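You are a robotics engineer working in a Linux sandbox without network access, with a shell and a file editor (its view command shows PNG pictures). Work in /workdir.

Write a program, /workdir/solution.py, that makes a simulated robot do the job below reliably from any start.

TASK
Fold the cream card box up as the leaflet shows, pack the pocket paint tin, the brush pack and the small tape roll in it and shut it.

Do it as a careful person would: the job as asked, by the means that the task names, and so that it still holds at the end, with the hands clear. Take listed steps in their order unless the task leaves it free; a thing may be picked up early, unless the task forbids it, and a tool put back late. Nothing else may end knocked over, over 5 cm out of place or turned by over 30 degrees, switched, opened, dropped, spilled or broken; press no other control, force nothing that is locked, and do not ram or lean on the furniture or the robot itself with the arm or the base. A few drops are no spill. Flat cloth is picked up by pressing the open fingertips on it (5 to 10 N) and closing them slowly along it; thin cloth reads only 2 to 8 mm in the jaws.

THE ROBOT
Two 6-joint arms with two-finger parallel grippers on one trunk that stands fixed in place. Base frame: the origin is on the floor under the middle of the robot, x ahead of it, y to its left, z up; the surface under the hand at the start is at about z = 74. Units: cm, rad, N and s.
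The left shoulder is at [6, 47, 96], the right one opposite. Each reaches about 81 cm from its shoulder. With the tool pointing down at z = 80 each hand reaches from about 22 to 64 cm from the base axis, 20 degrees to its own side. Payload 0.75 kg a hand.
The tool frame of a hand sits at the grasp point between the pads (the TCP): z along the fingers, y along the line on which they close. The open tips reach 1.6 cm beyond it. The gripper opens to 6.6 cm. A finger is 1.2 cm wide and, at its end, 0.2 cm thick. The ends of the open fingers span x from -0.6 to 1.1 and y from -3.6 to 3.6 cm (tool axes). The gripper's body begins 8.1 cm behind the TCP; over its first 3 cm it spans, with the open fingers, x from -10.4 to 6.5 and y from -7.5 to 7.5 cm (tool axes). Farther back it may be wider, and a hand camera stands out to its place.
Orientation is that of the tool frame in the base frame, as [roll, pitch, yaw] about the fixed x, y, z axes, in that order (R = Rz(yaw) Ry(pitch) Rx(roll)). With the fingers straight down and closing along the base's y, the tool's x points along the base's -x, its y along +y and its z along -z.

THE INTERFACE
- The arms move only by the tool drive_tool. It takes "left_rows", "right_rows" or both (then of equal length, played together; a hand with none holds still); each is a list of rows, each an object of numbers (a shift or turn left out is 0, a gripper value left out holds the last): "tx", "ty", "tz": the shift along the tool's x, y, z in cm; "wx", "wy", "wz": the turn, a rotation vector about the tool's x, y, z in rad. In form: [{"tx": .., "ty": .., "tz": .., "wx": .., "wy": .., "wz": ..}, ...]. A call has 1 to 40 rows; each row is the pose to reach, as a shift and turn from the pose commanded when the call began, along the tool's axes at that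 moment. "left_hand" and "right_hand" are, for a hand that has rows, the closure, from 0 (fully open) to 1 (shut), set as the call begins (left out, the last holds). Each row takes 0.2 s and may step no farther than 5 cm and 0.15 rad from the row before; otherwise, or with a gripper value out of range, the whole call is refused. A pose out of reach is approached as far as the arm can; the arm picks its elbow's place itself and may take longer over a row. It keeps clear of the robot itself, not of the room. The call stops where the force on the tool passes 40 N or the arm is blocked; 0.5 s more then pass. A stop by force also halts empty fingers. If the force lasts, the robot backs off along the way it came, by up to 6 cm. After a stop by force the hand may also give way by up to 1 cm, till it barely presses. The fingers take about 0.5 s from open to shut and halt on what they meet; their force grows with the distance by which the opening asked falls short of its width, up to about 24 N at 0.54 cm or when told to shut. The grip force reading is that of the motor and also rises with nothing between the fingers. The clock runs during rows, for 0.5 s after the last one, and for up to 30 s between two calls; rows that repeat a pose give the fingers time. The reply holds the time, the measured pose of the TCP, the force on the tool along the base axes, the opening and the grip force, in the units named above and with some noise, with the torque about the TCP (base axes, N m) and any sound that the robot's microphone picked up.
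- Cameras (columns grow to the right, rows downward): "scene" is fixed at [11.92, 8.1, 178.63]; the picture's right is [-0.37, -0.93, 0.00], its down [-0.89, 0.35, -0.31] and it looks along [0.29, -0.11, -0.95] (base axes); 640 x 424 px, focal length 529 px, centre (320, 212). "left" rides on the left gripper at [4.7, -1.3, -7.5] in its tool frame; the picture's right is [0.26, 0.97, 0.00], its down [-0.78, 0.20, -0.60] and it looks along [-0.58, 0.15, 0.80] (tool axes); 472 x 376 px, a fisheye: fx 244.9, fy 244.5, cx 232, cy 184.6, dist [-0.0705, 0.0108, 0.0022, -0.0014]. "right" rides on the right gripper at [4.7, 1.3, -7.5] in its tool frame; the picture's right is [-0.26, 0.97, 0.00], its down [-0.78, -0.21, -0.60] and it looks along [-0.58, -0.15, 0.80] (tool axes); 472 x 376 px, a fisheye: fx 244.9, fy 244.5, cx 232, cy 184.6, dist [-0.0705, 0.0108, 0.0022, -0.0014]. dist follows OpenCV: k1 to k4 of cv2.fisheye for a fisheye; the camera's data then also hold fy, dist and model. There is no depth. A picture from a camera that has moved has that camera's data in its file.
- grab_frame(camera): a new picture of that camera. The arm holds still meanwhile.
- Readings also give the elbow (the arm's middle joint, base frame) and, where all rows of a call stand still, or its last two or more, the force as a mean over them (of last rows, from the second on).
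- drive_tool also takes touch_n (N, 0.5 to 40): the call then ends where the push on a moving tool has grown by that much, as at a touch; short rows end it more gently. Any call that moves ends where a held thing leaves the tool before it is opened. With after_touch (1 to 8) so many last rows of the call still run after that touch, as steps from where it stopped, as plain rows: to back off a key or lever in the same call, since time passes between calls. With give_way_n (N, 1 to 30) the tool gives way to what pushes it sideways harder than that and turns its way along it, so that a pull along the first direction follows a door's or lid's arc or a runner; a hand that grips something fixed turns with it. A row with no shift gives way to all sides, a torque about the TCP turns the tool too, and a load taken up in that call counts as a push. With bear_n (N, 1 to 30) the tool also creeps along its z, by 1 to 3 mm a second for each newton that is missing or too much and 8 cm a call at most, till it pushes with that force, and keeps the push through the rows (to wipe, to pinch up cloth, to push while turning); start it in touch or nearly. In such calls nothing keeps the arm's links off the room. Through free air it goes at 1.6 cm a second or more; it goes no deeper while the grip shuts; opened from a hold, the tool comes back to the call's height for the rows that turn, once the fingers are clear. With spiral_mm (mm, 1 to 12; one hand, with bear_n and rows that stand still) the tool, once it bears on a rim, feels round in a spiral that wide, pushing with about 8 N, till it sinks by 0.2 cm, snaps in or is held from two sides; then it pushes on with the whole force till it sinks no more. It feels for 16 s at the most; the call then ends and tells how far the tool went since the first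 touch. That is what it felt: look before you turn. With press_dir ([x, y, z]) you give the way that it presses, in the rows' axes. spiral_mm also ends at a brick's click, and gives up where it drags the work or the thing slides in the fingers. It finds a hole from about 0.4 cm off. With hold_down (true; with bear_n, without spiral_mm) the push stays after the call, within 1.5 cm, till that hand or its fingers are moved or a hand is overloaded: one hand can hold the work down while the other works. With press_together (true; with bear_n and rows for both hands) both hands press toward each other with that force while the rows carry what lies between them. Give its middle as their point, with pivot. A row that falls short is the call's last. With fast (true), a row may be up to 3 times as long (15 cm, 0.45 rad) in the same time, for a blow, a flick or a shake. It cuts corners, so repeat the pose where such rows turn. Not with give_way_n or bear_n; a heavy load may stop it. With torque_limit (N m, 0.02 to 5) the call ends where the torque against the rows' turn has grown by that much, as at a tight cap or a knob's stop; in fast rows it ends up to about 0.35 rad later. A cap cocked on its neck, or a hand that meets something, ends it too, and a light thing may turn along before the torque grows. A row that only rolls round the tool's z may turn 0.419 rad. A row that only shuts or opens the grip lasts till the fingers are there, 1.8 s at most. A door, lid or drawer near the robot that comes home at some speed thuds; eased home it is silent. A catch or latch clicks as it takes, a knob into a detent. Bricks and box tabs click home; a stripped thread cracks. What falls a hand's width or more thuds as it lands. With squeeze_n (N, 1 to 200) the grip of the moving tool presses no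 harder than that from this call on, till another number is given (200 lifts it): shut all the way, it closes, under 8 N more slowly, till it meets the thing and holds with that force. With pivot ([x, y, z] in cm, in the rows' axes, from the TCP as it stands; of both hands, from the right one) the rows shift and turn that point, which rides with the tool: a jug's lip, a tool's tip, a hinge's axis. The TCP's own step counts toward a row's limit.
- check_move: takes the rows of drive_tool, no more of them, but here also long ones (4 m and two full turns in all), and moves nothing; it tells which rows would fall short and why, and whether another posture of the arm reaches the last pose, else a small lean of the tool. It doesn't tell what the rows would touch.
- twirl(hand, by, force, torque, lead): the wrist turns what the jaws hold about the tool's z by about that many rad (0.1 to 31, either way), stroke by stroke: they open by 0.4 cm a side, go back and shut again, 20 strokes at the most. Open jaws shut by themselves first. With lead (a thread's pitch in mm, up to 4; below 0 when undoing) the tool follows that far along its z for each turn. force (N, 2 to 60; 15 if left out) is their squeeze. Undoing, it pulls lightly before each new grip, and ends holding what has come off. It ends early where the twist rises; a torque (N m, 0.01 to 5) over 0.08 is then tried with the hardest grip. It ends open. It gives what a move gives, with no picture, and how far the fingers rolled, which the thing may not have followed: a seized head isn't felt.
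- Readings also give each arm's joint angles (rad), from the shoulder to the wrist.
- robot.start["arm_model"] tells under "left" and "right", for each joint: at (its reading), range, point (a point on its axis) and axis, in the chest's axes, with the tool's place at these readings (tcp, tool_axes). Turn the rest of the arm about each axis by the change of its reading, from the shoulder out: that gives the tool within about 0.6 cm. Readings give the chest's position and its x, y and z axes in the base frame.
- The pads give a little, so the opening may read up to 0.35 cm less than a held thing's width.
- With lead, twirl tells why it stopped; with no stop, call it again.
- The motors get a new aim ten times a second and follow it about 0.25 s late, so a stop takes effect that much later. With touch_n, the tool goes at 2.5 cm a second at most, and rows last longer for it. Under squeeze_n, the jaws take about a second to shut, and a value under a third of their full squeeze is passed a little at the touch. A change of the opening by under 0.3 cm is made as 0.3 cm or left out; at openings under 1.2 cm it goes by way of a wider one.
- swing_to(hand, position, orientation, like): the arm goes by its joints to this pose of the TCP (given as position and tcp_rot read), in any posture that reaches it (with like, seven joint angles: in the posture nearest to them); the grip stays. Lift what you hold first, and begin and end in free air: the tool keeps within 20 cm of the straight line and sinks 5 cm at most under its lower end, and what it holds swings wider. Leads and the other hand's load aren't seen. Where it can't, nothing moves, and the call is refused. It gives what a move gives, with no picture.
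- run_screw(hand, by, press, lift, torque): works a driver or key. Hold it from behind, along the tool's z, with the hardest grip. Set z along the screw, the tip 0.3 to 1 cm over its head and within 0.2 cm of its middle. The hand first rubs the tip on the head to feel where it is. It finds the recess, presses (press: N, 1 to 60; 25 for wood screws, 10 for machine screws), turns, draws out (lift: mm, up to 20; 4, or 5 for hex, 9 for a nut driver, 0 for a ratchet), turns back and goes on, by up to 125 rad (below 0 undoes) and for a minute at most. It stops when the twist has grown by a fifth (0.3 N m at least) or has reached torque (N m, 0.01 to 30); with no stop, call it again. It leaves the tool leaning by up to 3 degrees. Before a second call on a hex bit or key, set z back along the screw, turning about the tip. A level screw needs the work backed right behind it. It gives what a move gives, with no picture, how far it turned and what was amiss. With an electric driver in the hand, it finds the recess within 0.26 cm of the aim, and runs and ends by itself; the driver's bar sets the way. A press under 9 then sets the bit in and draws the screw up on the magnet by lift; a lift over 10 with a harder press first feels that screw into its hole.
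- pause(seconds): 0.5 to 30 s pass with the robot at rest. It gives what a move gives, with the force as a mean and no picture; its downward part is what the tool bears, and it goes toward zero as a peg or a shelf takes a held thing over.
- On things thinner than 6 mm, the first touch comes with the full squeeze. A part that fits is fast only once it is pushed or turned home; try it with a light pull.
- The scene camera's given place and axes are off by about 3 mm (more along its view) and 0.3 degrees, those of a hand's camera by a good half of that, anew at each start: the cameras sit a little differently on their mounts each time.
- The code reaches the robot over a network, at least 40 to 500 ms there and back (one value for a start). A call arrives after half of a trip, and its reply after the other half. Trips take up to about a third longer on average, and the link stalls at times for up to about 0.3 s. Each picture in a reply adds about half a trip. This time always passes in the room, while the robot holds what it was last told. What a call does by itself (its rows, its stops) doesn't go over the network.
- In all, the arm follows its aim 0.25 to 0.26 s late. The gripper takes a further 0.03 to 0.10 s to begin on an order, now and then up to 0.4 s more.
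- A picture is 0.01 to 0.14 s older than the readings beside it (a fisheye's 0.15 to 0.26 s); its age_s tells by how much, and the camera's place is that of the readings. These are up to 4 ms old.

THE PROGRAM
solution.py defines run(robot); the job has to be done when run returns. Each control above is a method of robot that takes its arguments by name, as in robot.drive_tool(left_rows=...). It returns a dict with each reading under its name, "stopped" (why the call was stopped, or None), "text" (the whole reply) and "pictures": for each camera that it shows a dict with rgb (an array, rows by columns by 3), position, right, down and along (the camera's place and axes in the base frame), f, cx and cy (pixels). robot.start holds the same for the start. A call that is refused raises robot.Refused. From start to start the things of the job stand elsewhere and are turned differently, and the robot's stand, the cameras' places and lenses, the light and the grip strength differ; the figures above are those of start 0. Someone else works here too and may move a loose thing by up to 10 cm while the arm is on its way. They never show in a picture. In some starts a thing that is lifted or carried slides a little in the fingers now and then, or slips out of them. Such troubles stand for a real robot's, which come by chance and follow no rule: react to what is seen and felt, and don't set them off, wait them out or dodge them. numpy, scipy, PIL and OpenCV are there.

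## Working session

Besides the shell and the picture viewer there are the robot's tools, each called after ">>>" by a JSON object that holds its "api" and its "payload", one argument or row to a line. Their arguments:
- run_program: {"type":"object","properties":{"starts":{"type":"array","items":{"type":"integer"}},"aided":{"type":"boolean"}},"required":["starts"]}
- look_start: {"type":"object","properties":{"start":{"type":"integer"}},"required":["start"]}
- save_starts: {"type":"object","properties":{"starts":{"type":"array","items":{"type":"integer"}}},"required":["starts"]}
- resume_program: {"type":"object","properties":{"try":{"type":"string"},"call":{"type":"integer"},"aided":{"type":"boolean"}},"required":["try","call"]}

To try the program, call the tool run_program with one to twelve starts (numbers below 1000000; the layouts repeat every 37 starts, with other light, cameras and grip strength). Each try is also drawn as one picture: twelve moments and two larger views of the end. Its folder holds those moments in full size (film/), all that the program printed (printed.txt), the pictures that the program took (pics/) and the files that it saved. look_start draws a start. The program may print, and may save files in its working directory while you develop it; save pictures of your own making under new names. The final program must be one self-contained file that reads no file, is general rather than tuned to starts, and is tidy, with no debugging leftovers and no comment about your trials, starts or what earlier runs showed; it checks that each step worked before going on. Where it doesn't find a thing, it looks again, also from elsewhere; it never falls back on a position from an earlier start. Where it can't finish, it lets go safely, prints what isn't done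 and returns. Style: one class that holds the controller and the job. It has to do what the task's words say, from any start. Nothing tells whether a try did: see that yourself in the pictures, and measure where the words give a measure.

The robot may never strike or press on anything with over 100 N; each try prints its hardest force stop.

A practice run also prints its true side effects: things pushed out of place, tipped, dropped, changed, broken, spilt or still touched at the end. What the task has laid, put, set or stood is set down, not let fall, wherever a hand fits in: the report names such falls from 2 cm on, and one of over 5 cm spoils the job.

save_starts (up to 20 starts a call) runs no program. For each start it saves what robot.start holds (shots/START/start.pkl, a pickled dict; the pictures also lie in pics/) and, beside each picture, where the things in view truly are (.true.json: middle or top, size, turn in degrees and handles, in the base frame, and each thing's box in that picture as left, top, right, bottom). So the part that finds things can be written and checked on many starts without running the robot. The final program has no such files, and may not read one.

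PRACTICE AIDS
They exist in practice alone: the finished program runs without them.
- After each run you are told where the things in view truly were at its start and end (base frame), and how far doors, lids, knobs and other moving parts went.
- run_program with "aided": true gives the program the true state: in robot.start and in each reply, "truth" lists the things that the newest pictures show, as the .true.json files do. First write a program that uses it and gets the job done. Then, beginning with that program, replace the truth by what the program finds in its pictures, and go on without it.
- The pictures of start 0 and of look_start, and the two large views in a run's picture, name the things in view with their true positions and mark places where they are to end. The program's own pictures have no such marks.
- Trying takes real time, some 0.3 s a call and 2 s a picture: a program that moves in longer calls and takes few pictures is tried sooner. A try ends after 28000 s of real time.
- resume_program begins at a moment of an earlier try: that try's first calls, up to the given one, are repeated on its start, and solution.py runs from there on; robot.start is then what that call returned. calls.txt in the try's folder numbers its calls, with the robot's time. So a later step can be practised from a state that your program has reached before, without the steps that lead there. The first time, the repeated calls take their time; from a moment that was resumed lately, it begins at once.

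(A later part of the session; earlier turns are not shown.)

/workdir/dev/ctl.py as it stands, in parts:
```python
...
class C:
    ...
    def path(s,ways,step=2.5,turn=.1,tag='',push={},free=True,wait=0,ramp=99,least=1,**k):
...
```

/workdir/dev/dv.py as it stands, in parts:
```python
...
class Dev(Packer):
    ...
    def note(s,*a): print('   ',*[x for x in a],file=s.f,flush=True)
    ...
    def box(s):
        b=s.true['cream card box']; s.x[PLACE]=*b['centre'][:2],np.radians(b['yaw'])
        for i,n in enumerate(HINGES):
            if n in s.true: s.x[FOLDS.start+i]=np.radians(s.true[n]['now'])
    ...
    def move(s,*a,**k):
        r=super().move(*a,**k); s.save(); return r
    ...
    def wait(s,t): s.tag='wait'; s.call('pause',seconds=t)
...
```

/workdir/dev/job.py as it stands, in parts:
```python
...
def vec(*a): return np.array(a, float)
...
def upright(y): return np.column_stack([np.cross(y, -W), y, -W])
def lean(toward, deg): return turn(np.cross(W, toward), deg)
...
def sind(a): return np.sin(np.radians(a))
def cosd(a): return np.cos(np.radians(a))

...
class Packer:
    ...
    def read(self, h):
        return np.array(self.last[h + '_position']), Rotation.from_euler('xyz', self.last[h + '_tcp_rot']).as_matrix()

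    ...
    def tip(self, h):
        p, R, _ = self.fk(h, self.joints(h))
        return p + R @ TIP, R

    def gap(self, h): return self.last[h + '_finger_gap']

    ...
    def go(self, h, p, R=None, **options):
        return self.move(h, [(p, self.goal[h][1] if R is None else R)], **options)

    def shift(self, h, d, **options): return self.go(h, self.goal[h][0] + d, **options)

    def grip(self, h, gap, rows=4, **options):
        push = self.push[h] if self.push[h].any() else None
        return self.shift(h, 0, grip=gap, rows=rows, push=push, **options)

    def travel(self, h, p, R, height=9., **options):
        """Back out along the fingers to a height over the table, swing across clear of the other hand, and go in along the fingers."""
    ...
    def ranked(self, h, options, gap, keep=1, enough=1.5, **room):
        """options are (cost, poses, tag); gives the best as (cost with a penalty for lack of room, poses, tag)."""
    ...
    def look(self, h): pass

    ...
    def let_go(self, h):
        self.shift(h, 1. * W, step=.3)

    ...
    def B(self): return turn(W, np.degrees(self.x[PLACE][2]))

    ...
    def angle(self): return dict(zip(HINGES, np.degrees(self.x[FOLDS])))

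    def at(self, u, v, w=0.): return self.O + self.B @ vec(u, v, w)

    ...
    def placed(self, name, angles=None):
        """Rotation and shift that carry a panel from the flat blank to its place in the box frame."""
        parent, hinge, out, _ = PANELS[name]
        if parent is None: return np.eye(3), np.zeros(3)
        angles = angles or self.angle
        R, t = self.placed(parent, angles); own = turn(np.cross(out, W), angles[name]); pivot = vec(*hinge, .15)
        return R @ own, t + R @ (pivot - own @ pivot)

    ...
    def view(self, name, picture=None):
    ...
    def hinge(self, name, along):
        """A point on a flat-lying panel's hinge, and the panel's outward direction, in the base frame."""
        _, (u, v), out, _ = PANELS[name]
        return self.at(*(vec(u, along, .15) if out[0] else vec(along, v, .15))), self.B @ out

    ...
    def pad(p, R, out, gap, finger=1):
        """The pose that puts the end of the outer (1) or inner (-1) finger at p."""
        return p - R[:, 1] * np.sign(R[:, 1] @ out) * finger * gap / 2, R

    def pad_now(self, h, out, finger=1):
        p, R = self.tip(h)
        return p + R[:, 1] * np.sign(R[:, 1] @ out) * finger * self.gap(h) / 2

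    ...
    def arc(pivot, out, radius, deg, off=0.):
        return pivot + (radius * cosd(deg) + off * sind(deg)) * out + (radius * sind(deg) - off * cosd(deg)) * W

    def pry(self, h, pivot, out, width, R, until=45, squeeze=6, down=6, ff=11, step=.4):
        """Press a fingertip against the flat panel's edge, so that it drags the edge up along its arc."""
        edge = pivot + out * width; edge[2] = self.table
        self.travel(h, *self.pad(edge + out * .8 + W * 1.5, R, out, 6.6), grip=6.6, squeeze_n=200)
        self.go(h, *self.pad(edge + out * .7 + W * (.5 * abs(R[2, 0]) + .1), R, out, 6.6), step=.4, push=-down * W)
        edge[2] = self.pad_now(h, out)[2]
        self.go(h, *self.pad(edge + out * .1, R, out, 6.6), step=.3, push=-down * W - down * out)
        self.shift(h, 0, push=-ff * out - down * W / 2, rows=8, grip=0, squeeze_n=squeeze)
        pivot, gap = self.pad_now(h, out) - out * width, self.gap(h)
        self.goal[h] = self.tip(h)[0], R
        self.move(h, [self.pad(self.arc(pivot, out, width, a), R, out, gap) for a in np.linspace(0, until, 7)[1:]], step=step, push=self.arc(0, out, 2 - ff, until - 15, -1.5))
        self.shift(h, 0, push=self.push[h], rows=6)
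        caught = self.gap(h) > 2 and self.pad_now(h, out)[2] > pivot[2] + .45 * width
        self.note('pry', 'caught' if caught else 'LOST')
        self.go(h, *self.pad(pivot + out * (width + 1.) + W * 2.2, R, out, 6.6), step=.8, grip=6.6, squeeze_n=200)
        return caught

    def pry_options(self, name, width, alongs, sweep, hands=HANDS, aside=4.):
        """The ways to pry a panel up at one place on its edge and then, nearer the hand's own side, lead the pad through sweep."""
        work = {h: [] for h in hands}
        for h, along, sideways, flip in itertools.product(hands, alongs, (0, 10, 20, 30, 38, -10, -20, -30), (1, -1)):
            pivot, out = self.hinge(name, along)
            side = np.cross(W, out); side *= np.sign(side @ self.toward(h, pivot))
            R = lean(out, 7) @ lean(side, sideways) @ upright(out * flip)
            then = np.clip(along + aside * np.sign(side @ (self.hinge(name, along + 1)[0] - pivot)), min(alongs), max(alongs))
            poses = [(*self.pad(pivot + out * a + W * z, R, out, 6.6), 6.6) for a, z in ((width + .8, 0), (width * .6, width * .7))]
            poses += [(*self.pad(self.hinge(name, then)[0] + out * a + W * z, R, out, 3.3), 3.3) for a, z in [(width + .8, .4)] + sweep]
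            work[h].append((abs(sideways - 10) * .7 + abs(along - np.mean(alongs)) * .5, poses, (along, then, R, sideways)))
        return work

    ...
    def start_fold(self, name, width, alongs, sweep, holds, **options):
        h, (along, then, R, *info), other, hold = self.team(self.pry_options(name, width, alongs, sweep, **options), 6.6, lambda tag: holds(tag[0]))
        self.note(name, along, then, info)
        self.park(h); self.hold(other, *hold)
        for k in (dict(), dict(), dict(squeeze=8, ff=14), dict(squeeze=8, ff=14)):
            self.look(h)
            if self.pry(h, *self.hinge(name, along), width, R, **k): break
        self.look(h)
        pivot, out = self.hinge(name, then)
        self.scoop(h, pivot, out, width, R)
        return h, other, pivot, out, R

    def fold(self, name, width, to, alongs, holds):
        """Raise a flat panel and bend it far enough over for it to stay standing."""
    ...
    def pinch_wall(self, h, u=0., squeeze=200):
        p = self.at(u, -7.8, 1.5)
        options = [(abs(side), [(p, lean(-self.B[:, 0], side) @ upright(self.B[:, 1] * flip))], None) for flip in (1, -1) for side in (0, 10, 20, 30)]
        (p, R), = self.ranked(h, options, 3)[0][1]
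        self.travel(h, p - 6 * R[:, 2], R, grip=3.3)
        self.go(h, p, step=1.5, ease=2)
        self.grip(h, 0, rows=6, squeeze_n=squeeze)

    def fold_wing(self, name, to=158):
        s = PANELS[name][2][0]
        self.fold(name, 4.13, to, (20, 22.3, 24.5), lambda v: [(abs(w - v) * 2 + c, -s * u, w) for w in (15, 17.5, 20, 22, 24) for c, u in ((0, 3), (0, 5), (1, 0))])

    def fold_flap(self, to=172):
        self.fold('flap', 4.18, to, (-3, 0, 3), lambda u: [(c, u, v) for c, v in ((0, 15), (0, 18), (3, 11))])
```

>>> {"api": "resume_program", "payload": {
  "try": "030_start13",
  "call": 248,
  "aided": true
}}

```text
start 13: the program ran to its end; ended at 882 s after 81 calls; force stops 0; side effects: none; picture: runs/031_start13/film.png
truly, at the start (base frame, cm): cream card box middle [39.9, 2.0, 74.1], turned 0.0 degrees; pocket paint tin middle [62.4, -29.0, 74.8], turned -166.0 degrees; cream card box inside top [39.9, 2.2, 74.3], turned 0.0 degrees; brush pack middle [41.8, -26.2, 74.8], turned 32.0 degrees; small tape roll middle [28.0, -22.1, 74.9], turned 157.0 degrees; cream card box left side middle [28.8, 2.1, 74.1], turned to 0.0 degrees (shut 90.0, open 0.0); cream card box front wall middle [39.9, -8.6, 74.1], turned to -0.0 degrees (shut 90.0, open 0.0); cream card box back wall middle [39.9, 12.7, 74.1], turned to -0.0 degrees (shut 90.0, open 0.0); cream card box left front ear middle [28.8, -8.7, 74.1], turned to -0.0 degrees (shut 90.0, open 0.0); cream card box left back ear middle [28.8, 12.7, 74.1], turned to 0.0 degrees (shut 90.0, open 0.0); cream card box wall top middle [39.9, -11.4, 74.1], turned to -0.0 degrees (shut 90.0, open 0.0); cream card box right side middle [51.0, 2.0, 74.1], turned to 0.0 degrees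 (shut 90.0, open 0.0); cream card box inner wall middle [39.9, -14.1, 74.1], turned to 0.0 degrees (shut 90.0, open 0.0); cream card box right front ear middle [51.0, -8.7, 74.1], turned to -0.0 degrees (shut 90.0, open 0.0); cream card box right back ear middle [51.0, 12.6, 74.1], turned to 0.0 degrees (shut 90.0, open 0.0); cream card box lid middle [40.0, 22.8, 74.1], turned to 0.0 degrees (shut 90.0, open 0.0)
truly, at the end (base frame, cm): cream card box middle [40.1, -8.9, 74.2], turned 4.0 degrees; pocket paint tin middle [62.4, -29.0, 74.8], turned -166.0 degrees; cream card box inside top [40.1, -8.8, 74.3], turned 4.0 degrees; brush pack middle [41.8, -26.2, 74.8], turned 32.0 degrees; small tape roll middle [28.0, -22.1, 74.9], turned 157.0 degrees; cream card box lid flap middle [38.0, 21.4, 74.2], turned to -0.0 degrees (shut 90.0, open 0.0); cream card box left lid wing middle [28.6, 11.4, 74.4], turned to 6.3 degrees (shut 90.0, open 0.0); cream card box lid middle [38.7, 11.7, 74.2], turned to 0.0 degrees (shut 90.0, open 0.0); cream card box right lid wing middle [46.8, 12.6, 76.0], turned to 91.9 degrees (shut 90.0, open 0.0); cream card box left back ear middle [33.6, -1.0, 76.6], turned to 78.1 degrees (shut 90.0, open 0.0); cream card box wall top middle [40.6, -16.8, 79.1], turned to 90.5 degrees (shut 90.0, open 0.0); cream card box back wall middle [39.4, 1.7, 74.2], turned to -0.0 degrees (shut 90.0, open 0.0); cream card box front wall middle [40.7, -17.1, 76.6], turned to 89.4 degrees (shut 90.0, open 0.0); cream card box inner wall middle [40.6, -16.4, 76.6], turned to 88.7 degrees (shut 90.0, open 0.0); cream card box right back ear middle [45.5, -0.5, 76.6], turned to 85.3 degrees (shut 90.0, open 0.0); cream card box right front ear middle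 [46.4, -16.4, 76.6], turned to 89.6 degrees (shut 90.0, open 0.0)
truly, parts that move: cream card box left side turns from 90 (shut) to 0 (open) degrees: 0 at the start, 0 to 89.7 on the way, 89.6 at the end; cream card box front wall turns from 90 (shut) to 0 (open) degrees: -0 at the start, -0 to 90.3 on the way, 89.4 at the end; cream card box back wall turns from 90 (shut) to 0 (open) degrees: -0 at the start, -0.9 to 0.1 on the way, -0 at the end; cream card box left front ear turns from 90 (shut) to 0 (open) degrees: -0 at the start, -0 to -0 on the way, -0 at the end; cream card box left back ear turns from 90 (shut) to 0 (open) degrees: 0 at the start, 0 to 78.2 on the way, 78.1 at the end; cream card box wall top turns from 90 (shut) to 0 (open) degrees: -0 at the start, -0 to 94.1 on the way, 90.5 at the end; cream card box right side turns from 90 (shut) to 0 (open) degrees: 0 at the start, 0 to 89.7 on the way, 89.6 at the end; cream card box inner wall turns from 90 (shut) to 0 (open) degrees: 0 at the start, 0 to 113.3 on the way, 88.7 at the end
```

```bash
cd /workdir/dev; ./lg 90 150
```

```text
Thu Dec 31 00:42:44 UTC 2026
/workdir/runs/031_start13
#249  r 0.5,-7.8,8.3 e0.1,0.0,0.2 F-2,-1,-5 g3.0 | 
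#250  l -8.4,27.5,16.4 e-0.1,0.3,0.4 F6,-4,-2 g0.0 | 
#251  r -0.1,-7.6,7.8 e-0.1,0.2,0.3 F3,2,3 g3.2 | 
#252  r -0.0,-7.7,1.7 e-0.0,0.1,0.2 F2,4,4 g3.2 | 
#253  r -0.0,-7.7,1.6 e-0.0,0.1,0.1 F-4,-6,2 g0.8 | fr=90.0 nb=78.1 rim=92.2 in=88.4 fb=85.3 B=40.8,3.4,0.1/1/0
#254  r -1.2,-19.7,1.8 e-0.0,0.1,0.3 F9,9,-5 g0.8 | fr=89.5 rim=92.1 B=39.8,-8.6,0.2/1/0
#255  r -1.3,-19.8,1.6 e-0.1,-0.0,0.1 F-2,-0,3 g3.3 | fr=89.4 rim=90.6 in=88.6 B=39.8,-8.6,0.1/1/0
#256  r -1.1,-19.7,8.9 e0.1,0.1,0.4 F-0,-1,-5 g3.3 | 
    team right 14 12 ((5.0), 24) lean [-0.07  0.2   0.98]
    near wing 22.3 20.0 [30]
#257  r -8.2,-26.8,16.5 e0.0,0.1,0.5 F8,4,-2 g3.3 | 
#258  l 4.8,24.1,2.6 e-0.2,0.1,0.2 F-7,6,2 g0.0 | 
#259  l 4.8,24.1,1.4 e-0.2,0.1,0.2 F-7,5,3 g0.0 | 
#260  l 4.8,24.1,0.4 e-0.2,0.1,-0.0 F-4,3,6 g0.0 | 
#261  l 4.9,24.1,0.3 e-0.1,0.1,-0.1 F5,-3,26 g0.0 | rim=90.5 flap=0.1
#262  r -9.8,22.2,2.0 e0.0,-0.1,0.1 F-5,-13,3 g6.6 | 
#263  r -10.0,22.0,0.8 e-0.2,-0.3,0.1 F-9,-23,18 g6.6 | 
#264  r -9.7,22.1,0.8 e-0.5,-0.2,-0.0 F-14,-13,14 g6.6 | 
#266  r -8.6,21.9,2.2 e-0.8,-0.4,-1.5 F-13,-2,-7 g6.5 | nw=20.2 B=40.6,-8.6,0.1/2/0
#267  r -5.2,21.4,3.8 e2.6,-0.9,0.1 F1,2,-4 g3.9 | nw=4.4
    pry caught
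#269  r -11.7,19.9,1.4 e-0.0,-0.1,0.4 F-4,-8,4 g3.3 | 
#270  r -7.6,19.8,2.9 e0.5,-0.2,0.3 F-7,-13,3 g3.3 | nw=6.3
#271  r -4.1,19.6,1.0 e-0.3,-0.4,-0.6 F-8,-13,2 g3.3 | 
#272 wait | 
#273  r -8.4,20.1,3.4 e0.1,0.1,0.3 F7,14,-5 g3.3 | 
#274  r -9.7,-26.5,16.6 e-0.1,0.2,0.6 F7,4,-2 g3.3 | 
    team left 1 18 ((-5.0), 20) lean [-0.2  -0.36  0.91]
    far wing 20 24.0 [10]
#276  l -6.7,27.6,16.2 e0.1,0.2,0.2 F5,-6,-2 g0.0 | 
#277  r -5.2,20.1,2.7 e-0.2,0.1,0.2 F-9,-13,3 g0.0 | 
#278  r -4.9,20.1,1.7 e0.1,0.1,0.4 F-4,-5,3 g0.0 | 
#281  l 9.9,20.1,1.8 e0.0,0.1,-0.1 F2,-1,4 g6.6 | 
#283  l 8.9,20.3,0.6 e-0.2,0.3,0.1 F15,-8,2 g6.6 | bk=-0.1 lid=0.1
#284  l 9.1,20.3,0.5 e-0.1,0.3,0.0 F19,-5,8 g6.1 | bk=-0.0 lid=0.0 fw=-0.0
#285  l 5.6,20.2,2.2 e-2.2,-0.1,-1.2 F10,-8,-3 g4.1 | bk=-0.1 lid=0.1 fw=0.9 B=40.2,-8.3,0.1/5/0
#286  l 6.1,19.9,2.6 e-1.7,-0.4,-0.8 F5,-4,-3 g0.0 | 
    pry LOST
#287  l 9.8,20.4,2.6 e-0.0,0.1,-0.1 F-12,8,2 g6.6 | in=88.7
#288  l 9.7,20.3,1.7 e-0.1,0.2,-0.2 F2,-0,3 g6.6 | 
#289  l 9.6,20.3,0.5 e-0.2,0.2,-0.1 F-4,3,15 g6.5 | 
#290  l 8.9,20.4,0.5 e-0.2,0.3,0.1 F17,-8,2 g6.6 | 
#291  l 9.2,20.4,0.5 e-0.0,0.3,0.0 F13,1,6 g6.1 | 
#292  l 5.7,20.4,2.4 e-2.2,-0.0,-1.0 F11,-9,-4 g2.9 | bk=-0.0 lid=0.0 fw=0.7 B=40.2,-8.1,0.1/6/0
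#293  l 6.1,20.3,2.6 e-1.8,-0.2,-0.8 F2,-2,-3 g0.0 | 
    pry LOST
#294  l 9.7,20.5,2.7 e-0.2,0.0,-0.0 F-10,9,1 g6.6 | 
#295  l 9.9,20.2,1.8 e0.0,0.0,-0.1 F2,-1,3 g6.6 | lid=0.1
#296  l 9.6,20.5,0.5 e-0.2,0.3,-0.1 F2,0,18 g6.5 | lid=0.0
#297  l 9.0,20.5,0.5 e-0.1,0.3,0.0 F14,-4,-1 g6.6 | bk=-0.1 lid=0.1
#298  l 9.2,20.4,0.5 e-0.0,0.3,0.0 F24,-4,6 g6.2 | 
#299  l 7.4,21.1,4.0 e-0.5,0.7,0.6 F17,-2,6 g5.8 | fw=52.9 B=40.1,-8.0,0.1/6/0
#300  l 8.0,21.0,4.0 e0.1,0.6,0.6 F8,9,16 g3.7 | fw=59.4
    pry caught
#301  l 9.9,20.5,2.6 e-0.1,0.0,-0.1 F-10,8,2 g6.6 | fw=22.6
#302  l 11.5,24.2,0.9 e-0.1,0.1,-0.1 F2,-1,4 g3.3 | 
#303  l 8.3,24.1,2.7 e0.2,0.0,0.1 F14,-9,-4 g3.4 | fw=61.9
#304  l 3.9,24.2,1.7 e0.1,0.1,0.1 F3,-3,7 g3.3 | lid=0.0 fw=155.0
#305 wait | lid=0.1 fw=158.0
#306  l 8.2,24.3,3.0 e-0.2,0.2,-0.0 F-8,6,2 g3.3 | fw=92.1
#307  l -5.2,27.8,16.3 e0.1,0.1,0.3 F6,-6,-1 g3.3 | F=89.6 fw=91.9
#308  r -4.0,19.4,1.3 e-0.2,-0.5,-0.3 F-1,-1,-5 g0.0 | bk=-0.0 lid=0.0 B=40.5,-8.4,0.1/6/0
    team left 7 14 (0, 11) lean [-0.04 -0.2   0.98]
    flap 0 -3.0 [0]
#309  r 0.0,11.2,2.7 e0.0,0.2,0.4 F-7,-8,2 g0.0 | 
#310  r -0.1,11.1,1.6 e-0.1,0.1,0.4 F2,4,3 g0.0 | 
#312  r -0.1,11.0,0.3 e-0.1,-0.0,-0.0 F5,6,25 g0.0 | 
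#313  l -0.1,30.1,2.1 e-0.1,-0.0,0.2 F-4,5,4 g6.6 | 
#314  l -0.4,30.4,0.3 e-0.4,0.4,-0.2 F-4,4,7 g6.6 | 
#315  l -0.5,29.2,0.5 e-0.5,-0.2,0.1 F-4,5,3 g6.6 | 
#316  l 0.1,29.2,0.4 e0.1,-0.2,-0.0 F-7,16,4 g5.8 | flap=-0.0 B=40.3,-8.7,0.0/5/0
#317  l 0.3,28.8,2.8 e0.3,0.8,-0.5 F-1,19,-5 g5.8 | bk=-0.1 lid=7.3 B=40.2,-8.9,0.0/4/0
#318  l 0.4,28.8,3.0 e0.3,0.8,-0.3 F0,17,-4 g5.8 | lid=7.9
    pry caught
#319  l -0.1,29.7,2.9 e-0.1,-0.1,0.3 F7,-7,-4 g6.6 | bk=-0.0 lid=0.2 B=40.2,-9.0,0.0/4/0
#320  l -3.2,32.2,1.2 e-0.3,0.3,0.2 F2,-1,4 g3.3 | 
#321  l -2.9,28.3,3.0 e0.0,-0.1,0.4 F-1,1,-6 g3.3 | N=89.6
#322  l -3.1,24.1,0.8 e-0.2,0.4,-0.2 F-4,6,1 g3.3 | 
#323 wait | 
#324  l -2.9,28.6,3.3 e0.0,-0.1,0.2 F6,-6,-4 g3.3 | 
#325  l -6.1,27.6,16.3 e0.2,0.0,0.3 F2,-1,-6 g3.3 | 
#326  r -0.3,11.6,1.6 e-0.2,0.1,0.3 F2,3,-4 g0.0 | lid=0.0 B=40.1,-8.9,0.1/4/0
#327  r -10.4,-26.2,16.4 e-0.3,0.1,0.4 F7,2,-1 g0.0 | 
#328 wait | 
#329  pic scene | 
```

```bash
cd /workdir; cat > solution.py <<'E'
import sys,time; sys.path.insert(0,'/workdir/dev')
from dv import *
def trial(c,h,name,along,width,R,squeeze,ff,rows,down=6):
    c.box(); pivot,out=c.hinge(name,along); c.quiet=True
    edge=pivot+out*width; edge[2]=c.table
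    c.go(h,*c.pad(edge+out*.8+W*1.5,R,out,6.6),grip=6.6,squeeze_n=200,step=1)
    c.go(h,*c.pad(edge+out*.7+W*(.5*abs(R[2,0])+.1),R,out,6.6),step=.4,push=-down*W)
    edge[2]=c.pad_now(h,out)[2]
    c.go(h,*c.pad(edge+out*.1,R,out,6.6),step=.3,push=-down*W-down*out)
    c.shift(h,0,push=-ff*out-down*W/2,rows=8,**(dict(grip=0,squeeze_n=squeeze) if squeeze else {}))
    p0=c.pad_now(h,out); pivot,gap=p0-out*width,c.gap(h); c.goal[h]=c.tip(h)[0],R
    txt=f'RES sq{squeeze} ff{ff} rows{rows} a0={c.true[name]["now"]} z0={p0[2]-74:.2f} g{gap:.1f}:'
    for a in (3,6,10,15,22):
        c.move(h,[c.pad(c.arc(pivot,out,width,a),R,out,gap)],rows=rows,push=-ff*out)
        d=c.pad_now(h,out)-p0; t=c.true[name]['now']
        txt+=f' [in{-d@out:.2f} z{d[2]:.2f}/{width*sind(t):.2f} g{c.gap(h):.1f}]'
        if c.gap(h)<4: break
    c.note(txt)
    c.go(h,*c.pad(pivot+out*(width+1.)+W*3,R,out,6.6),step=.8,grip=6.6,squeeze_n=200); c.wait(1); a=c.true[name]['now']
    c.move(h,[c.pad(pivot+out*(width-1.)+W*z,R,out,6.6) for z in (3,.3)],step=1,push=-8*W); c.wait(5)
    c.shift(h,2*W); c.note('RES rest',a,'flattened',c.true[name]['now'])
def run(robot):
    c=Dev(robot,(31,281)); c.box(); c.digits=1; h='left'; R=c.goal[h][1]
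    for k in ((6,11,1),(0,12,1),(12,16,1),(0,18,1),(6,11,3)):
        trial(c,h,'far wing',20,4.13,R,*k)
E
```

```text
(no output)
```

>>> {"api": "resume_program", "payload": {
  "try": "031_start13",
  "call": 281,
  "aided": true
}}

```text
start 13: the program ran to its end; ended at 885 s after 66 calls; force stops 0; side effects: kit box lid is still touched; kit box right dust is still touched; picture: runs/032_start13/film.png
truly, at the start (base frame, cm): cream card box middle [39.9, 2.0, 74.1], turned 0.0 degrees; pocket paint tin middle [62.4, -29.0, 74.8], turned -166.0 degrees; cream card box inside top [39.9, 2.2, 74.3], turned 0.0 degrees; brush pack middle [41.8, -26.2, 74.8], turned 32.0 degrees; small tape roll middle [28.0, -22.1, 74.9], turned 157.0 degrees; cream card box left side middle [28.8, 2.1, 74.1], turned to 0.0 degrees (shut 90.0, open 0.0); cream card box front wall middle [39.9, -8.6, 74.1], turned to -0.0 degrees (shut 90.0, open 0.0); cream card box back wall middle [39.9, 12.7, 74.1], turned to -0.0 degrees (shut 90.0, open 0.0); cream card box left front ear middle [28.8, -8.7, 74.1], turned to -0.0 degrees (shut 90.0, open 0.0); cream card box left back ear middle [28.8, 12.7, 74.1], turned to 0.0 degrees (shut 90.0, open 0.0); cream card box wall top middle [39.9, -11.4, 74.1], turned to -0.0 degrees (shut 90.0, open 0.0); cream card box right side middle [51.0, 2.0, 74.1], turned to 0.0 degrees (shut 90.0, open 0.0); cream card box inner wall middle [39.9, -14.1, 74.1], turned to 0.0 degrees (shut 90.0, open 0.0); cream card box right front ear middle [51.0, -8.7, 74.1], turned to -0.0 degrees (shut 90.0, open 0.0); cream card box right back ear middle [51.0, 12.6, 74.1], turned to 0.0 degrees (shut 90.0, open 0.0);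 cream card box lid middle [40.0, 22.8, 74.1], turned to 0.0 degrees (shut 90.0, open 0.0)
truly, at the end (base frame, cm): cream card box middle [40.2, -7.4, 74.2], turned 9.0 degrees; pocket paint tin middle [62.4, -29.0, 74.8], turned -166.0 degrees; cream card box inside top [40.1, -7.2, 74.3], turned 9.0 degrees; brush pack middle [41.8, -26.2, 74.8], turned 32.0 degrees; small tape roll middle [28.0, -22.1, 74.9], turned 157.0 degrees; cream card box right lid wing middle [46.5, 14.9, 75.4], turned to 43.3 degrees (shut 90.0, open 0.0); cream card box left lid wing middle [27.0, 11.9, 74.4], turned to 6.3 degrees (shut 90.0, open 0.0); cream card box lid middle [37.1, 13.1, 74.1], turned to 0.1 degrees (shut 90.0, open 0.0); cream card box back wall middle [38.6, 3.1, 74.1], turned to -0.1 degrees (shut 90.0, open 0.0); cream card box lid flap middle [35.6, 22.6, 74.2], turned to 0.1 degrees (shut 90.0, open 0.0); cream card box right back ear middle [44.8, 1.5, 76.6], turned to 85.3 degrees (shut 90.0, open 0.0); cream card box left side middle [31.6, -8.7, 76.6], turned to 89.6 degrees (shut 90.0, open 0.0); cream card box right side middle [48.7, -6.1, 76.6], turned to 89.6 degrees (shut 90.0, open 0.0); box leaflet middle [68.6, 0.2, 87.3], turned -89.0 degrees; cream card box inner wall middle [41.3, -14.8, 76.6], turned to 88.7 degrees (shut 90.0, open 0.0); cream card box wall top middle [41.3, -15.1, 79.1], turned to 90.4 degrees (shut 90.0, open 0.0)
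truly, parts that move: cream card box left side turns from 90 (shut) to 0 (open) degrees: 0 at the start, 0 to 89.7 on the way, 89.6 at the end; cream card box front wall turns from 90 (shut) to 0 (open) degrees: -0 at the start, -0 to 90 on the way, 89.4 at the end; cream card box back wall turns from 90 (shut) to 0 (open) degrees: -0 at the start, -0.1 to -0 on the way, -0.1 at the end; cream card box left front ear turns from 90 (shut) to 0 (open) degrees: -0 at the start, -0 to -0 on the way, -0 at the end; cream card box left back ear turns from 90 (shut) to 0 (open) degrees: 0 at the start, 0 to 78.2 on the way, 78.1 at the end; cream card box wall top turns from 90 (shut) to 0 (open) degrees: -0 at the start, -0 to 92.3 on the way, 90.4 at the end; cream card box right side turns from 90 (shut) to 0 (open) degrees: 0 at the start, 0 to 89.7 on the way, 89.6 at the end; cream card box inner wall turns from 90 (shut) to 0 (open) degrees: 0 at the start, 0 to 88.7 on the way, 88.7 at the end
```

```bash
cd /workdir/dev; grep RES ../runs/032*/log.txt; grep -o 'B=[^ ]*' ../runs/032*/log.txt | tail -1
```

```text
    RES sq6 ff11 rows1 a0=0.1 z0=0.10 g6.1: [in0.34 z0.42/0.16 g6.2] [in0.41 z0.32/0.08 g6.1] [in0.49 z0.64/0.40 g6.1] [in0.55 z0.96/0.70 g6.1] [in0.74 z1.31/1.05 g6.1]
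    RES rest 0.1 flattened -0.0
    RES sq0 ff12 rows1 a0=-0.0 z0=0.09 g6.6: [in0.11 z0.61/0.32 g6.6] [in0.19 z0.81/0.52 g6.6] [in0.27 z1.03/0.75 g6.6] [in0.37 z1.25/0.98 g6.6] [in0.53 z1.65/1.39 g6.6]
    RES rest 4.5 flattened 3.7
    RES sq12 ff16 rows1 a0=3.5 z0=0.10 g5.8: [in0.41 z0.63/0.88 g5.7] [in0.61 z0.46/0.71 g5.8] [in0.77 z1.02/1.26 g5.5] [in1.05 z1.73/1.98 g4.8] [in3.48 z2.21/3.89 g3.3]
    RES rest 37.7 flattened 37.7
    RES sq0 ff18 rows1 a0=37.7 z0=0.09 g6.6: [in2.51 z0.04/3.82 g6.6] [in2.75 z0.13/3.90 g6.6] [in2.83 z0.20/3.92 g6.6] [in2.84 z0.30/3.92 g6.6] [in3.06 z0.42/3.99 g6.6]
    RES rest 39.3 flattened 51.1
    RES sq6 ff11 rows3 a0=39.3 z0=0.08 g4.9: [in2.55 z0.13/3.93 g3.4]
    RES rest 39.5 flattened 42.5
B=40.2,-7.4,0.1/9/0
```

```bash
cd /workdir
python3 - <<'E'
s=open('dev/job.py').read()
a=s.index("    def pry(self"); b=s.index("    def pry_options")
s=s[:a]+'''    def pry(self, h, name, along, width, R, force=14):
        """Press a fingertip against the flat panel's edge, so that it drags the edge up along its arc."""
        pivot, out = self.hinge(name, along)
        edge = pivot + out * width; edge[2] = self.table
        self.travel(h, *self.pad(edge + out * .8 + W * 1.5, R, out, 6.6), grip=6.6, squeeze_n=200)
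        self.go(h, *self.pad(edge + out * .7 + W * (.5 * abs(R[2, 0]) + .1), R, out, 6.6), step=.4, push=-6 * W)
        edge[2] = self.pad_now(h, out)[2]
        self.go(h, *self.pad(edge + out * .1, R, out, 6.6), step=.3, push=-6 * W - 6 * out)
        self.shift(h, 0, push=-force * out - 3 * W, rows=5)
        pivot = self.pad_now(h, out) - out * width
        self.goal[h] = self.tip(h)[0], R
        for marks, push in (((4, 10, 16, 21), force), ((27, 33), force - 3), ((40, 48), force - 7)):
            self.move(h, [self.pad(self.arc(pivot, out, width, a), R, out, 6.6) for a in marks], step=.3, push=-push * out)
            self.wait(2.5)
        self.move(h, [self.pad(pivot + out * a + W * z, R, out, 6.6) for a, z in ((width, 3), (width + 1, 3))], step=.8)

'''+s[b:]
s=s.replace("""        for k in (dict(), dict(), dict(squeeze=8, ff=14), dict(squeeze=8, ff=14)):
            self.look(h)
            if self.pry(h, *self.hinge(name, along), width, R, **k): break
        self.look(h)
""","""        for force in (14, 14, 17, 17):
            self.look(h)
            if self.angle[name] + (self.angle['rim'] if name == 'inner' else 0) > 12: break
            self.pry(h, name, along, width, R, force)
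        self.look(h)
""")
s=s.replace("lambda u: [(c, u, v) for c, v in ((0, 15), (0, 18), (3, 11))])","lambda u: [(c + abs(w - u) * .5, w, v) for c, v in ((0, 23), (2, 21), (5, 19)) for w in (-5, -2.5, 0, 2.5, 5)])")
s=s.replace("self.fold('flap', 4.18, to, (-3, 0, 3)","self.fold('flap', 4.18, to, (-4, 0, 4)")
s+='''
    def raise_lid(self, h='left', other='right'):
        self.pinch_wall(other)
        def flap_point(back, lid, r):
            M, t = self.placed('lid', dict(self.angle, back=back, lid=lid))
            return self.at(*(M @ vec(0, 28.3, .15 + r) + t))
        out = self.B[:, 1]
        options = [(abs(side), [(flap_point(b, l, 2), lean(out, d) @ R) for b, l, d in ((0, 0, 5), (30, 25, -20))], R) for flip in (1, -1) for side in (0, 10, 20) for R in [lean(-self.B[:, 0], side) @ upright(out * flip)]]
        cost, poses, R = self.ranked(h, options, 3)[0]; self.note('lid', cost)
        self.travel(h, poses[0][0] + 4 * W, poses[0][1], grip=3)
        self.go(h, *poses[0], step=1.5, ease=2)
        self.grip(h, 0, rows=6)
        self.move(h, [(flap_point(32 * t, 26 * t, 2), lean(out, 5 - 30 * t) @ R) for t in (.25, .5, .75, 1)], step=1.5)
        self.wait(4)
        self.move(h, [(flap_point(32 * t, 26 * t, 2), lean(out, 5 - 30 * t) @ R) for t in (.75, .5)], step=1.5)
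        self.grip(h, 3)
        self.shift(h, 5 * W)
'''
open('dev/job.py','w').write(s)
E
cat > solution.py <<'E'
import sys,time; sys.path.insert(0,'/workdir/dev')
from dv import *
def run(robot):
    c=Dev(robot,(31,308)); c.box(); h='right'; o='left'
    c.fold_flap(); c.box()
    c.fold_wing('near wing'); c.box()
    c.raise_lid(); c.wait(2); c.view('scene')
E
```

```text
(no output)
```

>>> {"api": "resume_program", "payload": {
  "try": "031_start13",
  "call": 308,
  "aided": true
}}

```text
start 13: the program ran to its end; ended at 1009 s after 58 calls; force stops 0; side effects: kit box front is still touched; kit box inner is still touched; picture: runs/033_start13/film.png
truly, at the start (base frame, cm): cream card box middle [39.9, 2.0, 74.1], turned 0.0 degrees; pocket paint tin middle [62.4, -29.0, 74.8], turned -166.0 degrees; cream card box inside top [39.9, 2.2, 74.3], turned 0.0 degrees; brush pack middle [41.8, -26.2, 74.8], turned 32.0 degrees; small tape roll middle [28.0, -22.1, 74.9], turned 157.0 degrees; cream card box left side middle [28.8, 2.1, 74.1], turned to 0.0 degrees (shut 90.0, open 0.0); cream card box front wall middle [39.9, -8.6, 74.1], turned to -0.0 degrees (shut 90.0, open 0.0); cream card box back wall middle [39.9, 12.7, 74.1], turned to -0.0 degrees (shut 90.0, open 0.0); cream card box left front ear middle [28.8, -8.7, 74.1], turned to -0.0 degrees (shut 90.0, open 0.0); cream card box left back ear middle [28.8, 12.7, 74.1], turned to 0.0 degrees (shut 90.0, open 0.0); cream card box wall top middle [39.9, -11.4, 74.1], turned to -0.0 degrees (shut 90.0, open 0.0); cream card box right side middle [51.0, 2.0, 74.1], turned to 0.0 degrees (shut 90.0, open 0.0); cream card box inner wall middle [39.9, -14.1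, 74.1], turned to 0.0 degrees (shut 90.0, open 0.0); cream card box right front ear middle [51.0, -8.7, 74.1], turned to -0.0 degrees (shut 90.0, open 0.0); cream card box right back ear middle [51.0, 12.6, 74.1], turned to 0.0 degrees (shut 90.0, open 0.0); cream card box lid middle [40.0, 22.8, 74.1], turned to 0.0 degrees (shut 90.0, open 0.0)
truly, at the end (base frame, cm): cream card box middle [38.7, -9.2, 74.2], turned 0.0 degrees; pocket paint tin middle [62.4, -29.0, 74.8], turned -166.0 degrees; cream card box inside top [38.7, -9.0, 74.3], turned 0.0 degrees; brush pack middle [41.8, -26.2, 74.8], turned 32.0 degrees; small tape roll middle [28.0, -22.1, 74.9], turned 157.0 degrees; cream card box inner wall middle [38.8, -16.7, 76.6], turned to 90.2 degrees (shut 90.0, open 0.0); cream card box front wall middle [38.8, -17.4, 76.6], turned to 89.9 degrees (shut 90.0, open 0.0); cream card box wall top middle [38.8, -17.0, 79.0], turned to 90.4 degrees (shut 90.0, open 0.0); cream card box lid flap middle [38.6, 17.5, 82.1], turned to 78.0 degrees (shut 90.0, open 0.0); cream card box right side middle [47.4, -9.2, 76.6], turned to 89.6 degrees (shut 90.0, open 0.0); cream card box left side middle [30.1, -9.3, 76.6], turned to 89.6 degrees (shut 90.0, open 0.0); cream card box lid middle [38.6, 10.9, 77.2], turned to 23.2 degrees (shut 90.0, open 0.0); cream card box right lid wing middle [46.8, 10.5, 79.0], turned to 91.9 degrees (shut 90.0, open 0.0); cream card box left lid wing middle [30.5, 10.4, 79.0], turned to 91.3 degrees (shut 90.0, open 0.0); cream card box right back ear middle [44.6, -1.1, 76.6], turned to 85.2 degrees (shut 90.0, open 0.0); cream card box left back ear middle [32.7, -0.9, 76.6], turned to 78.0 degrees (shut 90.0, open 0.0)
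truly, parts that move: cream card box left side turns from 90 (shut) to 0 (open) degrees: 0 at the start, 0 to 89.7 on the way, 89.6 at the end; cream card box front wall turns from 90 (shut) to 0 (open) degrees: -0 at the start, -0 to 89.9 on the way, 89.9 at the end; cream card box back wall turns from 90 (shut) to 0 (open) degrees: -0 at the start, -0.1 to 11.4 on the way, -0 at the end; cream card box left front ear turns from 90 (shut) to 0 (open) degrees: -0 at the start, -0 to -0 on the way, -0 at the end; cream card box left back ear turns from 90 (shut) to 0 (open) degrees: 0 at the start, 0 to 78 on the way, 78 at the end; cream card box wall top turns from 90 (shut) to 0 (open) degrees: -0 at the start, -0 to 90.5 on the way, 90.4 at the end; cream card box right side turns from 90 (shut) to 0 (open) degrees: 0 at the start, 0 to 89.7 on the way, 89.6 at the end; cream card box inner wall turns from 90 (shut) to 0 (open) degrees: 0 at the start, 0 to 90.2 on the way, 90.2 at the end
```

```bash
cd /workdir/dev; ./lg 90 150 | grep -v '| $'
```

```text
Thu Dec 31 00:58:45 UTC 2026
/workdir/runs/033_start13
    team left 9 34 (-5, 19) lean [-0.49 -0.26  0.83]
    flap 4 0.0 [0]
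#315  l 3.6,29.6,0.4 e-0.4,0.2,-0.0 F-7,9,5 g6.6 | bk=-0.1 lid=0.1 B=40.5,-8.5,0.1/6/0
#316  l 4.1,28.7,0.5 e0.1,-0.7,0.1 F-5,15,3 g6.6 | flap=0.5 B=40.1,-8.8,0.1/4/0
#317  l 4.7,27.8,2.5 e0.6,-0.7,0.6 F-0,14,-5 g6.6 | flap=29.5 B=39.6,-9.2,0.1/2/0
#318 wait | flap=33.7
#319  l 4.1,26.4,3.5 e-0.0,-1.6,0.8 F-1,2,-6 g6.6 | flap=14.4 B=39.5,-9.3,0.1/2/0
#321  l 3.9,26.2,4.1 e-0.2,-1.1,0.6 F0,1,-6 g6.6 | N=89.6
#325  l 0.4,29.7,2.8 e0.3,1.4,0.2 F-4,16,0 g3.5 | flap=39.9 B=39.3,-9.4,0.1/1/0
#326  l 0.2,23.8,1.2 e0.0,0.1,0.2 F-4,4,6 g3.2 | flap=165.3 B=39.1,-9.6,0.1/0/0
#327 wait | flap=167.9
#328  l 0.1,28.8,3.1 e0.0,0.1,0.1 F7,-6,-4 g3.3 | flap=98.0
#329  l -6.6,27.4,16.3 e-0.0,0.1,0.3 F6,-6,-2 g3.3 | flap=97.4
#330  r -5.7,19.1,1.3 e-0.5,-0.4,-0.1 F3,9,-5 g0.0 | bk=-0.0 lid=0.0 B=38.9,-9.6,0.1/1/0
    team right 7 16 ((5.0), 22) lean [0.14 0.15 0.98]
    near wing 22.3 20.0 [20]
#339  r -8.8,22.2,0.7 e0.3,-0.1,0.0 F-21,-17,7 g6.6 | rim=90.4 fb=85.2 B=38.8,-9.5,0.1/0/0
#340  r -7.7,22.4,3.1 e0.9,0.2,0.9 F-9,6,-0 g6.6 | nw=42.7 B=38.8,-9.3,0.1/0/0
#341 wait | nw=75.7
#342  r -5.3,21.8,4.4 e2.9,-0.4,1.5 F-5,-7,-5 g6.6 | nw=83.2
#344  r -5.8,21.7,4.1 e1.7,-0.5,0.3 F-8,-14,1 g6.6 | nw=76.6
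#345 wait | nw=76.5
#346  r -9.8,22.4,3.8 e0.1,0.2,0.1 F7,17,-4 g6.6 | nw=45.7
#347  r -11.8,20.1,1.4 e-0.1,0.0,0.4 F-1,-4,6 g3.3 | nw=29.7
#348  r -8.4,20.2,3.0 e-0.3,0.2,0.4 F-9,-14,4 g3.4 | nw=66.3
#349  r -4.6,20.1,1.8 e-0.7,0.1,0.1 F-10,-15,6 g3.3 | nw=153.9
#350 wait | nw=157.2
#351  r -8.3,20.2,3.3 e0.2,0.2,0.3 F7,16,-4 g3.3 | nw=91.5
#352  r -6.9,-26.8,16.7 e-0.1,0.2,0.7 F8,4,-2 g3.3 | nw=91.3
#356  r 0.0,-7.8,1.7 e0.0,0.0,0.2 F-5,-4,2 g0.8 | in=90.2
    lid 0
#359  l -0.0,28.5,2.3 e-0.0,0.2,0.1 F-6,6,4 g0.2 | flap=86.0 B=38.7,-9.2,0.1/0/0
#360  l 0.2,18.9,16.7 e0.2,0.2,-0.1 F-10,16,-1 g0.2 | bk=11.4 lid=51.5 flap=53.6 B=38.9,-9.4,0.0/0/0
#361 wait | bk=11.0 lid=52.5 flap=52.8
#362  l -0.1,25.3,10.7 e-0.1,0.1,0.1 F8,-8,-1 g0.2 | bk=-0.0 lid=33.1 flap=68.0 B=38.8,-9.3,0.1/1/0
#363  l -0.1,25.2,10.7 e-0.1,-0.1,0.0 F-6,7,0 g3.0 | lid=23.2 flap=78.0 B=38.8,-9.2,0.1/0/0
#366  pic scene | nb=78.0
```

```bash
cd /workdir
python3 - <<'E'
s=open('dev/job.py').read()
s=s[:s.index("    def raise_lid(")]
s+='''    def lid_point(self, back, lid, r, inside=0.):
        M, t = self.placed('lid', dict(self.angle, back=back, lid=lid))
        return self.at(*(M @ vec(0, 13.06 + r, inside) + t))

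    def best(self, h, options, gap, **room):
        cost, _, tag = self.ranked(h, options, gap, **room)[0]
        self.note('best', h, round(cost))
        return tag

    def squared(self, out, sideways=(0, 10, 20, 30)):
        """(cost, R) of the ways the jaws may close along out."""
        side = np.cross(W, out)
        return [(abs(deg), lean(side, deg) @ upright(out * flip)) for flip in (1, -1) for deg in sorted({*sideways, *(-d for d in sideways)})]

    def lift_lid(self, h):
        out = self.B[:, 1]
        def held(lid, R): return self.lid_point(0, lid, 15.05, 2.), lean(out, -lid * .8) @ R
        R = self.best(h, [(c, [held(0, R), held(34, R)], R) for c, R in self.squared(out)], 3)
        self.travel(h, held(0, R)[0] + 4 * W, R, grip=3)
        self.go(h, *held(0, R), step=1.5, ease=2)
        self.grip(h, 0, rows=6)
        self.move(h, [held(a, R) for a in (8, 16, 25, 34)], step=1.2)
        self.wait(4)
        self.move(h, [held(a, R) for a in (24, 13)], step=1.5)
        self.grip(h, 3)
        self.shift(h, 5 * W)

    def shut(self, h='left', other='right'):
        out = self.B[:, 1]
        def behind(back, lid, r):
            slope = max(back + lid, 78)
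            return self.lid_point(back, lid, 15.3) - (out * cosd(slope) + W * sind(slope)) * (15.3 - r) + out * .2
        rest = self.at(0, -6.9, 4.75)
        S = self.best(other, [(c, [(rest, lean(out, -40) @ R)], lean(out, -40) @ R) for c, R in self.squared(out)], 0)
        self.travel(other, rest + 2 * W, S, grip=0)
        self.go(other, rest + .5 * W, step=.6); self.go(other, rest, step=.3, push=-14 * W)
        self.lift_lid(h); self.look(h)
        R = self.best(h, [(c, [(p, lean(out, 40) @ R) for p in (self.at(0, 30, .5), behind(58, 50, 12), self.at(0, -5, 5))], lean(out, 40) @ R) for c, R in self.squared(out)], 0)
        self.travel(h, self.at(0, 30.5, 1.), R, grip=0)
        def lead(*marks, **options): self.move(h, [(p + W * max(0, self.table + .6 - p[2]), R) for p in (behind(*m) for m in marks)], **options)
        for m in ((0, 10, 12.8), (5, 20, 12.5), (15, 30, 12.3), (30, 40, 12.3), (45, 45, 12.3), (58, 50, 12.3), (68, 45, 9), (80, 38, 6), (90, 35, 4)): lead(m, step=1.2)
        self.wait(3)
        for m in ((90, 45, 4), (90, 55, 4)): lead(m, step=.4, push=-3 * out - 3 * W)
        self.view('scene')
        self.let_go(other); self.shift(other, -4 * out + W)
        for m in ((90, 65, 4), (90, 75, 4), (90, 83, 4), (90, 90, 4)): lead(m, step=.3, push=-3 * out - 6 * W)
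        self.shift(h, 0, push=-3 * out - 15 * W, rows=5); self.wait(4)
        self.view(other)
        self.shift(h, 3 * W, step=.5); self.wait(3)
'''
open('dev/job.py','w').write(s)
E
cat > solution.py <<'E'
import sys,time; sys.path.insert(0,'/workdir/dev')
from dv import *
def run(robot):
    c=Dev(robot,(33,353)); c.box()
    c.shut(); c.view('right'); c.view('scene')
E
grep -A1 '^#35[23]' runs/033*/log.txt | cut -c1-80
```

```text
#352  r -6.9,-26.8,16.7 e-0.1,0.2,0.7 F8,4,-2 g3.3 | nw=91.3
#353  l 4.6,21.9,1.1 e-0.2,0.1,-0.3 F-1,1,-5 g0.0 | B=38.6,-9.2,0.1/1/0
#354  r -0.3,-8.2,7.5 e-0.3,-0.4,-0.0 F-7,-6,2 g3.3 | 
```

>>> {"api": "resume_program", "payload": {
  "try": "033_start13",
  "call": 353,
  "aided": true
}}

```text
start 13: the program ran to its end; ended at 1059 s after 38 calls; force stops 0; side effects: kit box lid is still touched; picture: runs/034_start13/film.png
truly, at the start (base frame, cm): cream card box middle [39.9, 2.0, 74.1], turned 0.0 degrees; pocket paint tin middle [62.4, -29.0, 74.8], turned -166.0 degrees; cream card box inside top [39.9, 2.2, 74.3], turned 0.0 degrees; brush pack middle [41.8, -26.2, 74.8], turned 32.0 degrees; small tape roll middle [28.0, -22.1, 74.9], turned 157.0 degrees; cream card box left side middle [28.8, 2.1, 74.1], turned to 0.0 degrees (shut 90.0, open 0.0); cream card box front wall middle [39.9, -8.6, 74.1], turned to -0.0 degrees (shut 90.0, open 0.0); cream card box back wall middle [39.9, 12.7, 74.1], turned to -0.0 degrees (shut 90.0, open 0.0); cream card box left front ear middle [28.8, -8.7, 74.1], turned to -0.0 degrees (shut 90.0, open 0.0); cream card box left back ear middle [28.8, 12.7, 74.1], turned to 0.0 degrees (shut 90.0, open 0.0); cream card box wall top middle [39.9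, -11.4, 74.1], turned to -0.0 degrees (shut 90.0, open 0.0); cream card box right side middle [51.0, 2.0, 74.1], turned to 0.0 degrees (shut 90.0, open 0.0); cream card box inner wall middle [39.9, -14.1, 74.1], turned to 0.0 degrees (shut 90.0, open 0.0); cream card box right front ear middle [51.0, -8.7, 74.1], turned to -0.0 degrees (shut 90.0, open 0.0); cream card box right back ear middle [51.0, 12.6, 74.1], turned to 0.0 degrees (shut 90.0, open 0.0); cream card box lid middle [40.0, 22.8, 74.1], turned to 0.0 degrees (shut 90.0, open 0.0)
truly, at the end (base frame, cm): cream card box middle [39.4, -12.1, 74.1], turned -1.0 degrees; pocket paint tin middle [62.4, -29.0, 74.8], turned -166.0 degrees; cream card box inside top [39.4, -11.9, 74.3], turned -1.0 degrees; brush pack middle [41.8, -26.2, 74.8], turned 32.0 degrees; small tape roll middle [28.0, -22.1, 74.9], turned 157.0 degrees; cream card box lid middle [39.5, -4.2, 81.7], turned to 110.4 degrees (shut 90.0, open 0.0); cream card box wall top middle [39.3, -20.0, 79.0], turned to 91.6 degrees (shut 90.0, open 0.0); cream card box front wall middle [39.3, -20.3, 76.6], turned to 89.4 degrees (shut 90.0, open 0.0); cream card box inner wall middle [39.3, -19.6, 76.6], turned to 87.6 degrees (shut 90.0, open 0.0); cream card box lid flap middle [39.4, -10.7, 86.3], turned to 89.0 degrees (shut 90.0, open 0.0); cream card box left lid wing middle [31.7, -5.7, 80.7], turned to 101.0 degrees (shut 90.0, open 0.0); cream card box left front ear middle [33.5, -19.9, 76.6], turned to 89.6 degrees (shut 90.0, open 0.0); cream card box back wall middle [39.6, -1.6, 75.0], turned to 19.5 degrees (shut 90.0, open 0.0); cream card box right lid wing middle [47.3, -6.0, 80.7], turned to 101.5 degrees (shut 90.0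, open 0.0); cream card box left back ear middle [31.7, -6.8, 76.6], turned to 161.1 degrees (shut 90.0, open 0.0); cream card box right back ear middle [47.3, -7.0, 76.6], turned to 160.5 degrees (shut 90.0, open 0.0)
truly, parts that move: cream card box left side turns from 90 (shut) to 0 (open) degrees: 0 at the start, 0 to 89.7 on the way, 89.3 at the end; cream card box front wall turns from 90 (shut) to 0 (open) degrees: -0 at the start, -0 to 89.4 on the way, 89.4 at the end; cream card box back wall turns from 90 (shut) to 0 (open) degrees: -0 at the start, -0.1 to 33 on the way, 19.5 at the end; cream card box left front ear turns from 90 (shut) to 0 (open) degrees: -0 at the start, -0 to 89.6 on the way, 89.6 at the end; cream card box left back ear turns from 90 (shut) to 0 (open) degrees: 0 at the start, 0 to 172 on the way, 161.1 at the end; cream card box wall top turns from 90 (shut) to 0 (open) degrees: -0 at the start, -0 to 93.3 on the way, 91.6 at the end; cream card box right side turns from 90 (shut) to 0 (open) degrees: 0 at the start, 0 to 89.7 on the way, 89.3 at the end; cream card box inner wall turns from 90 (shut) to 0 (open) degrees: 0 at the start, 0 to 88.7 on the way, 87.6 at the end
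```

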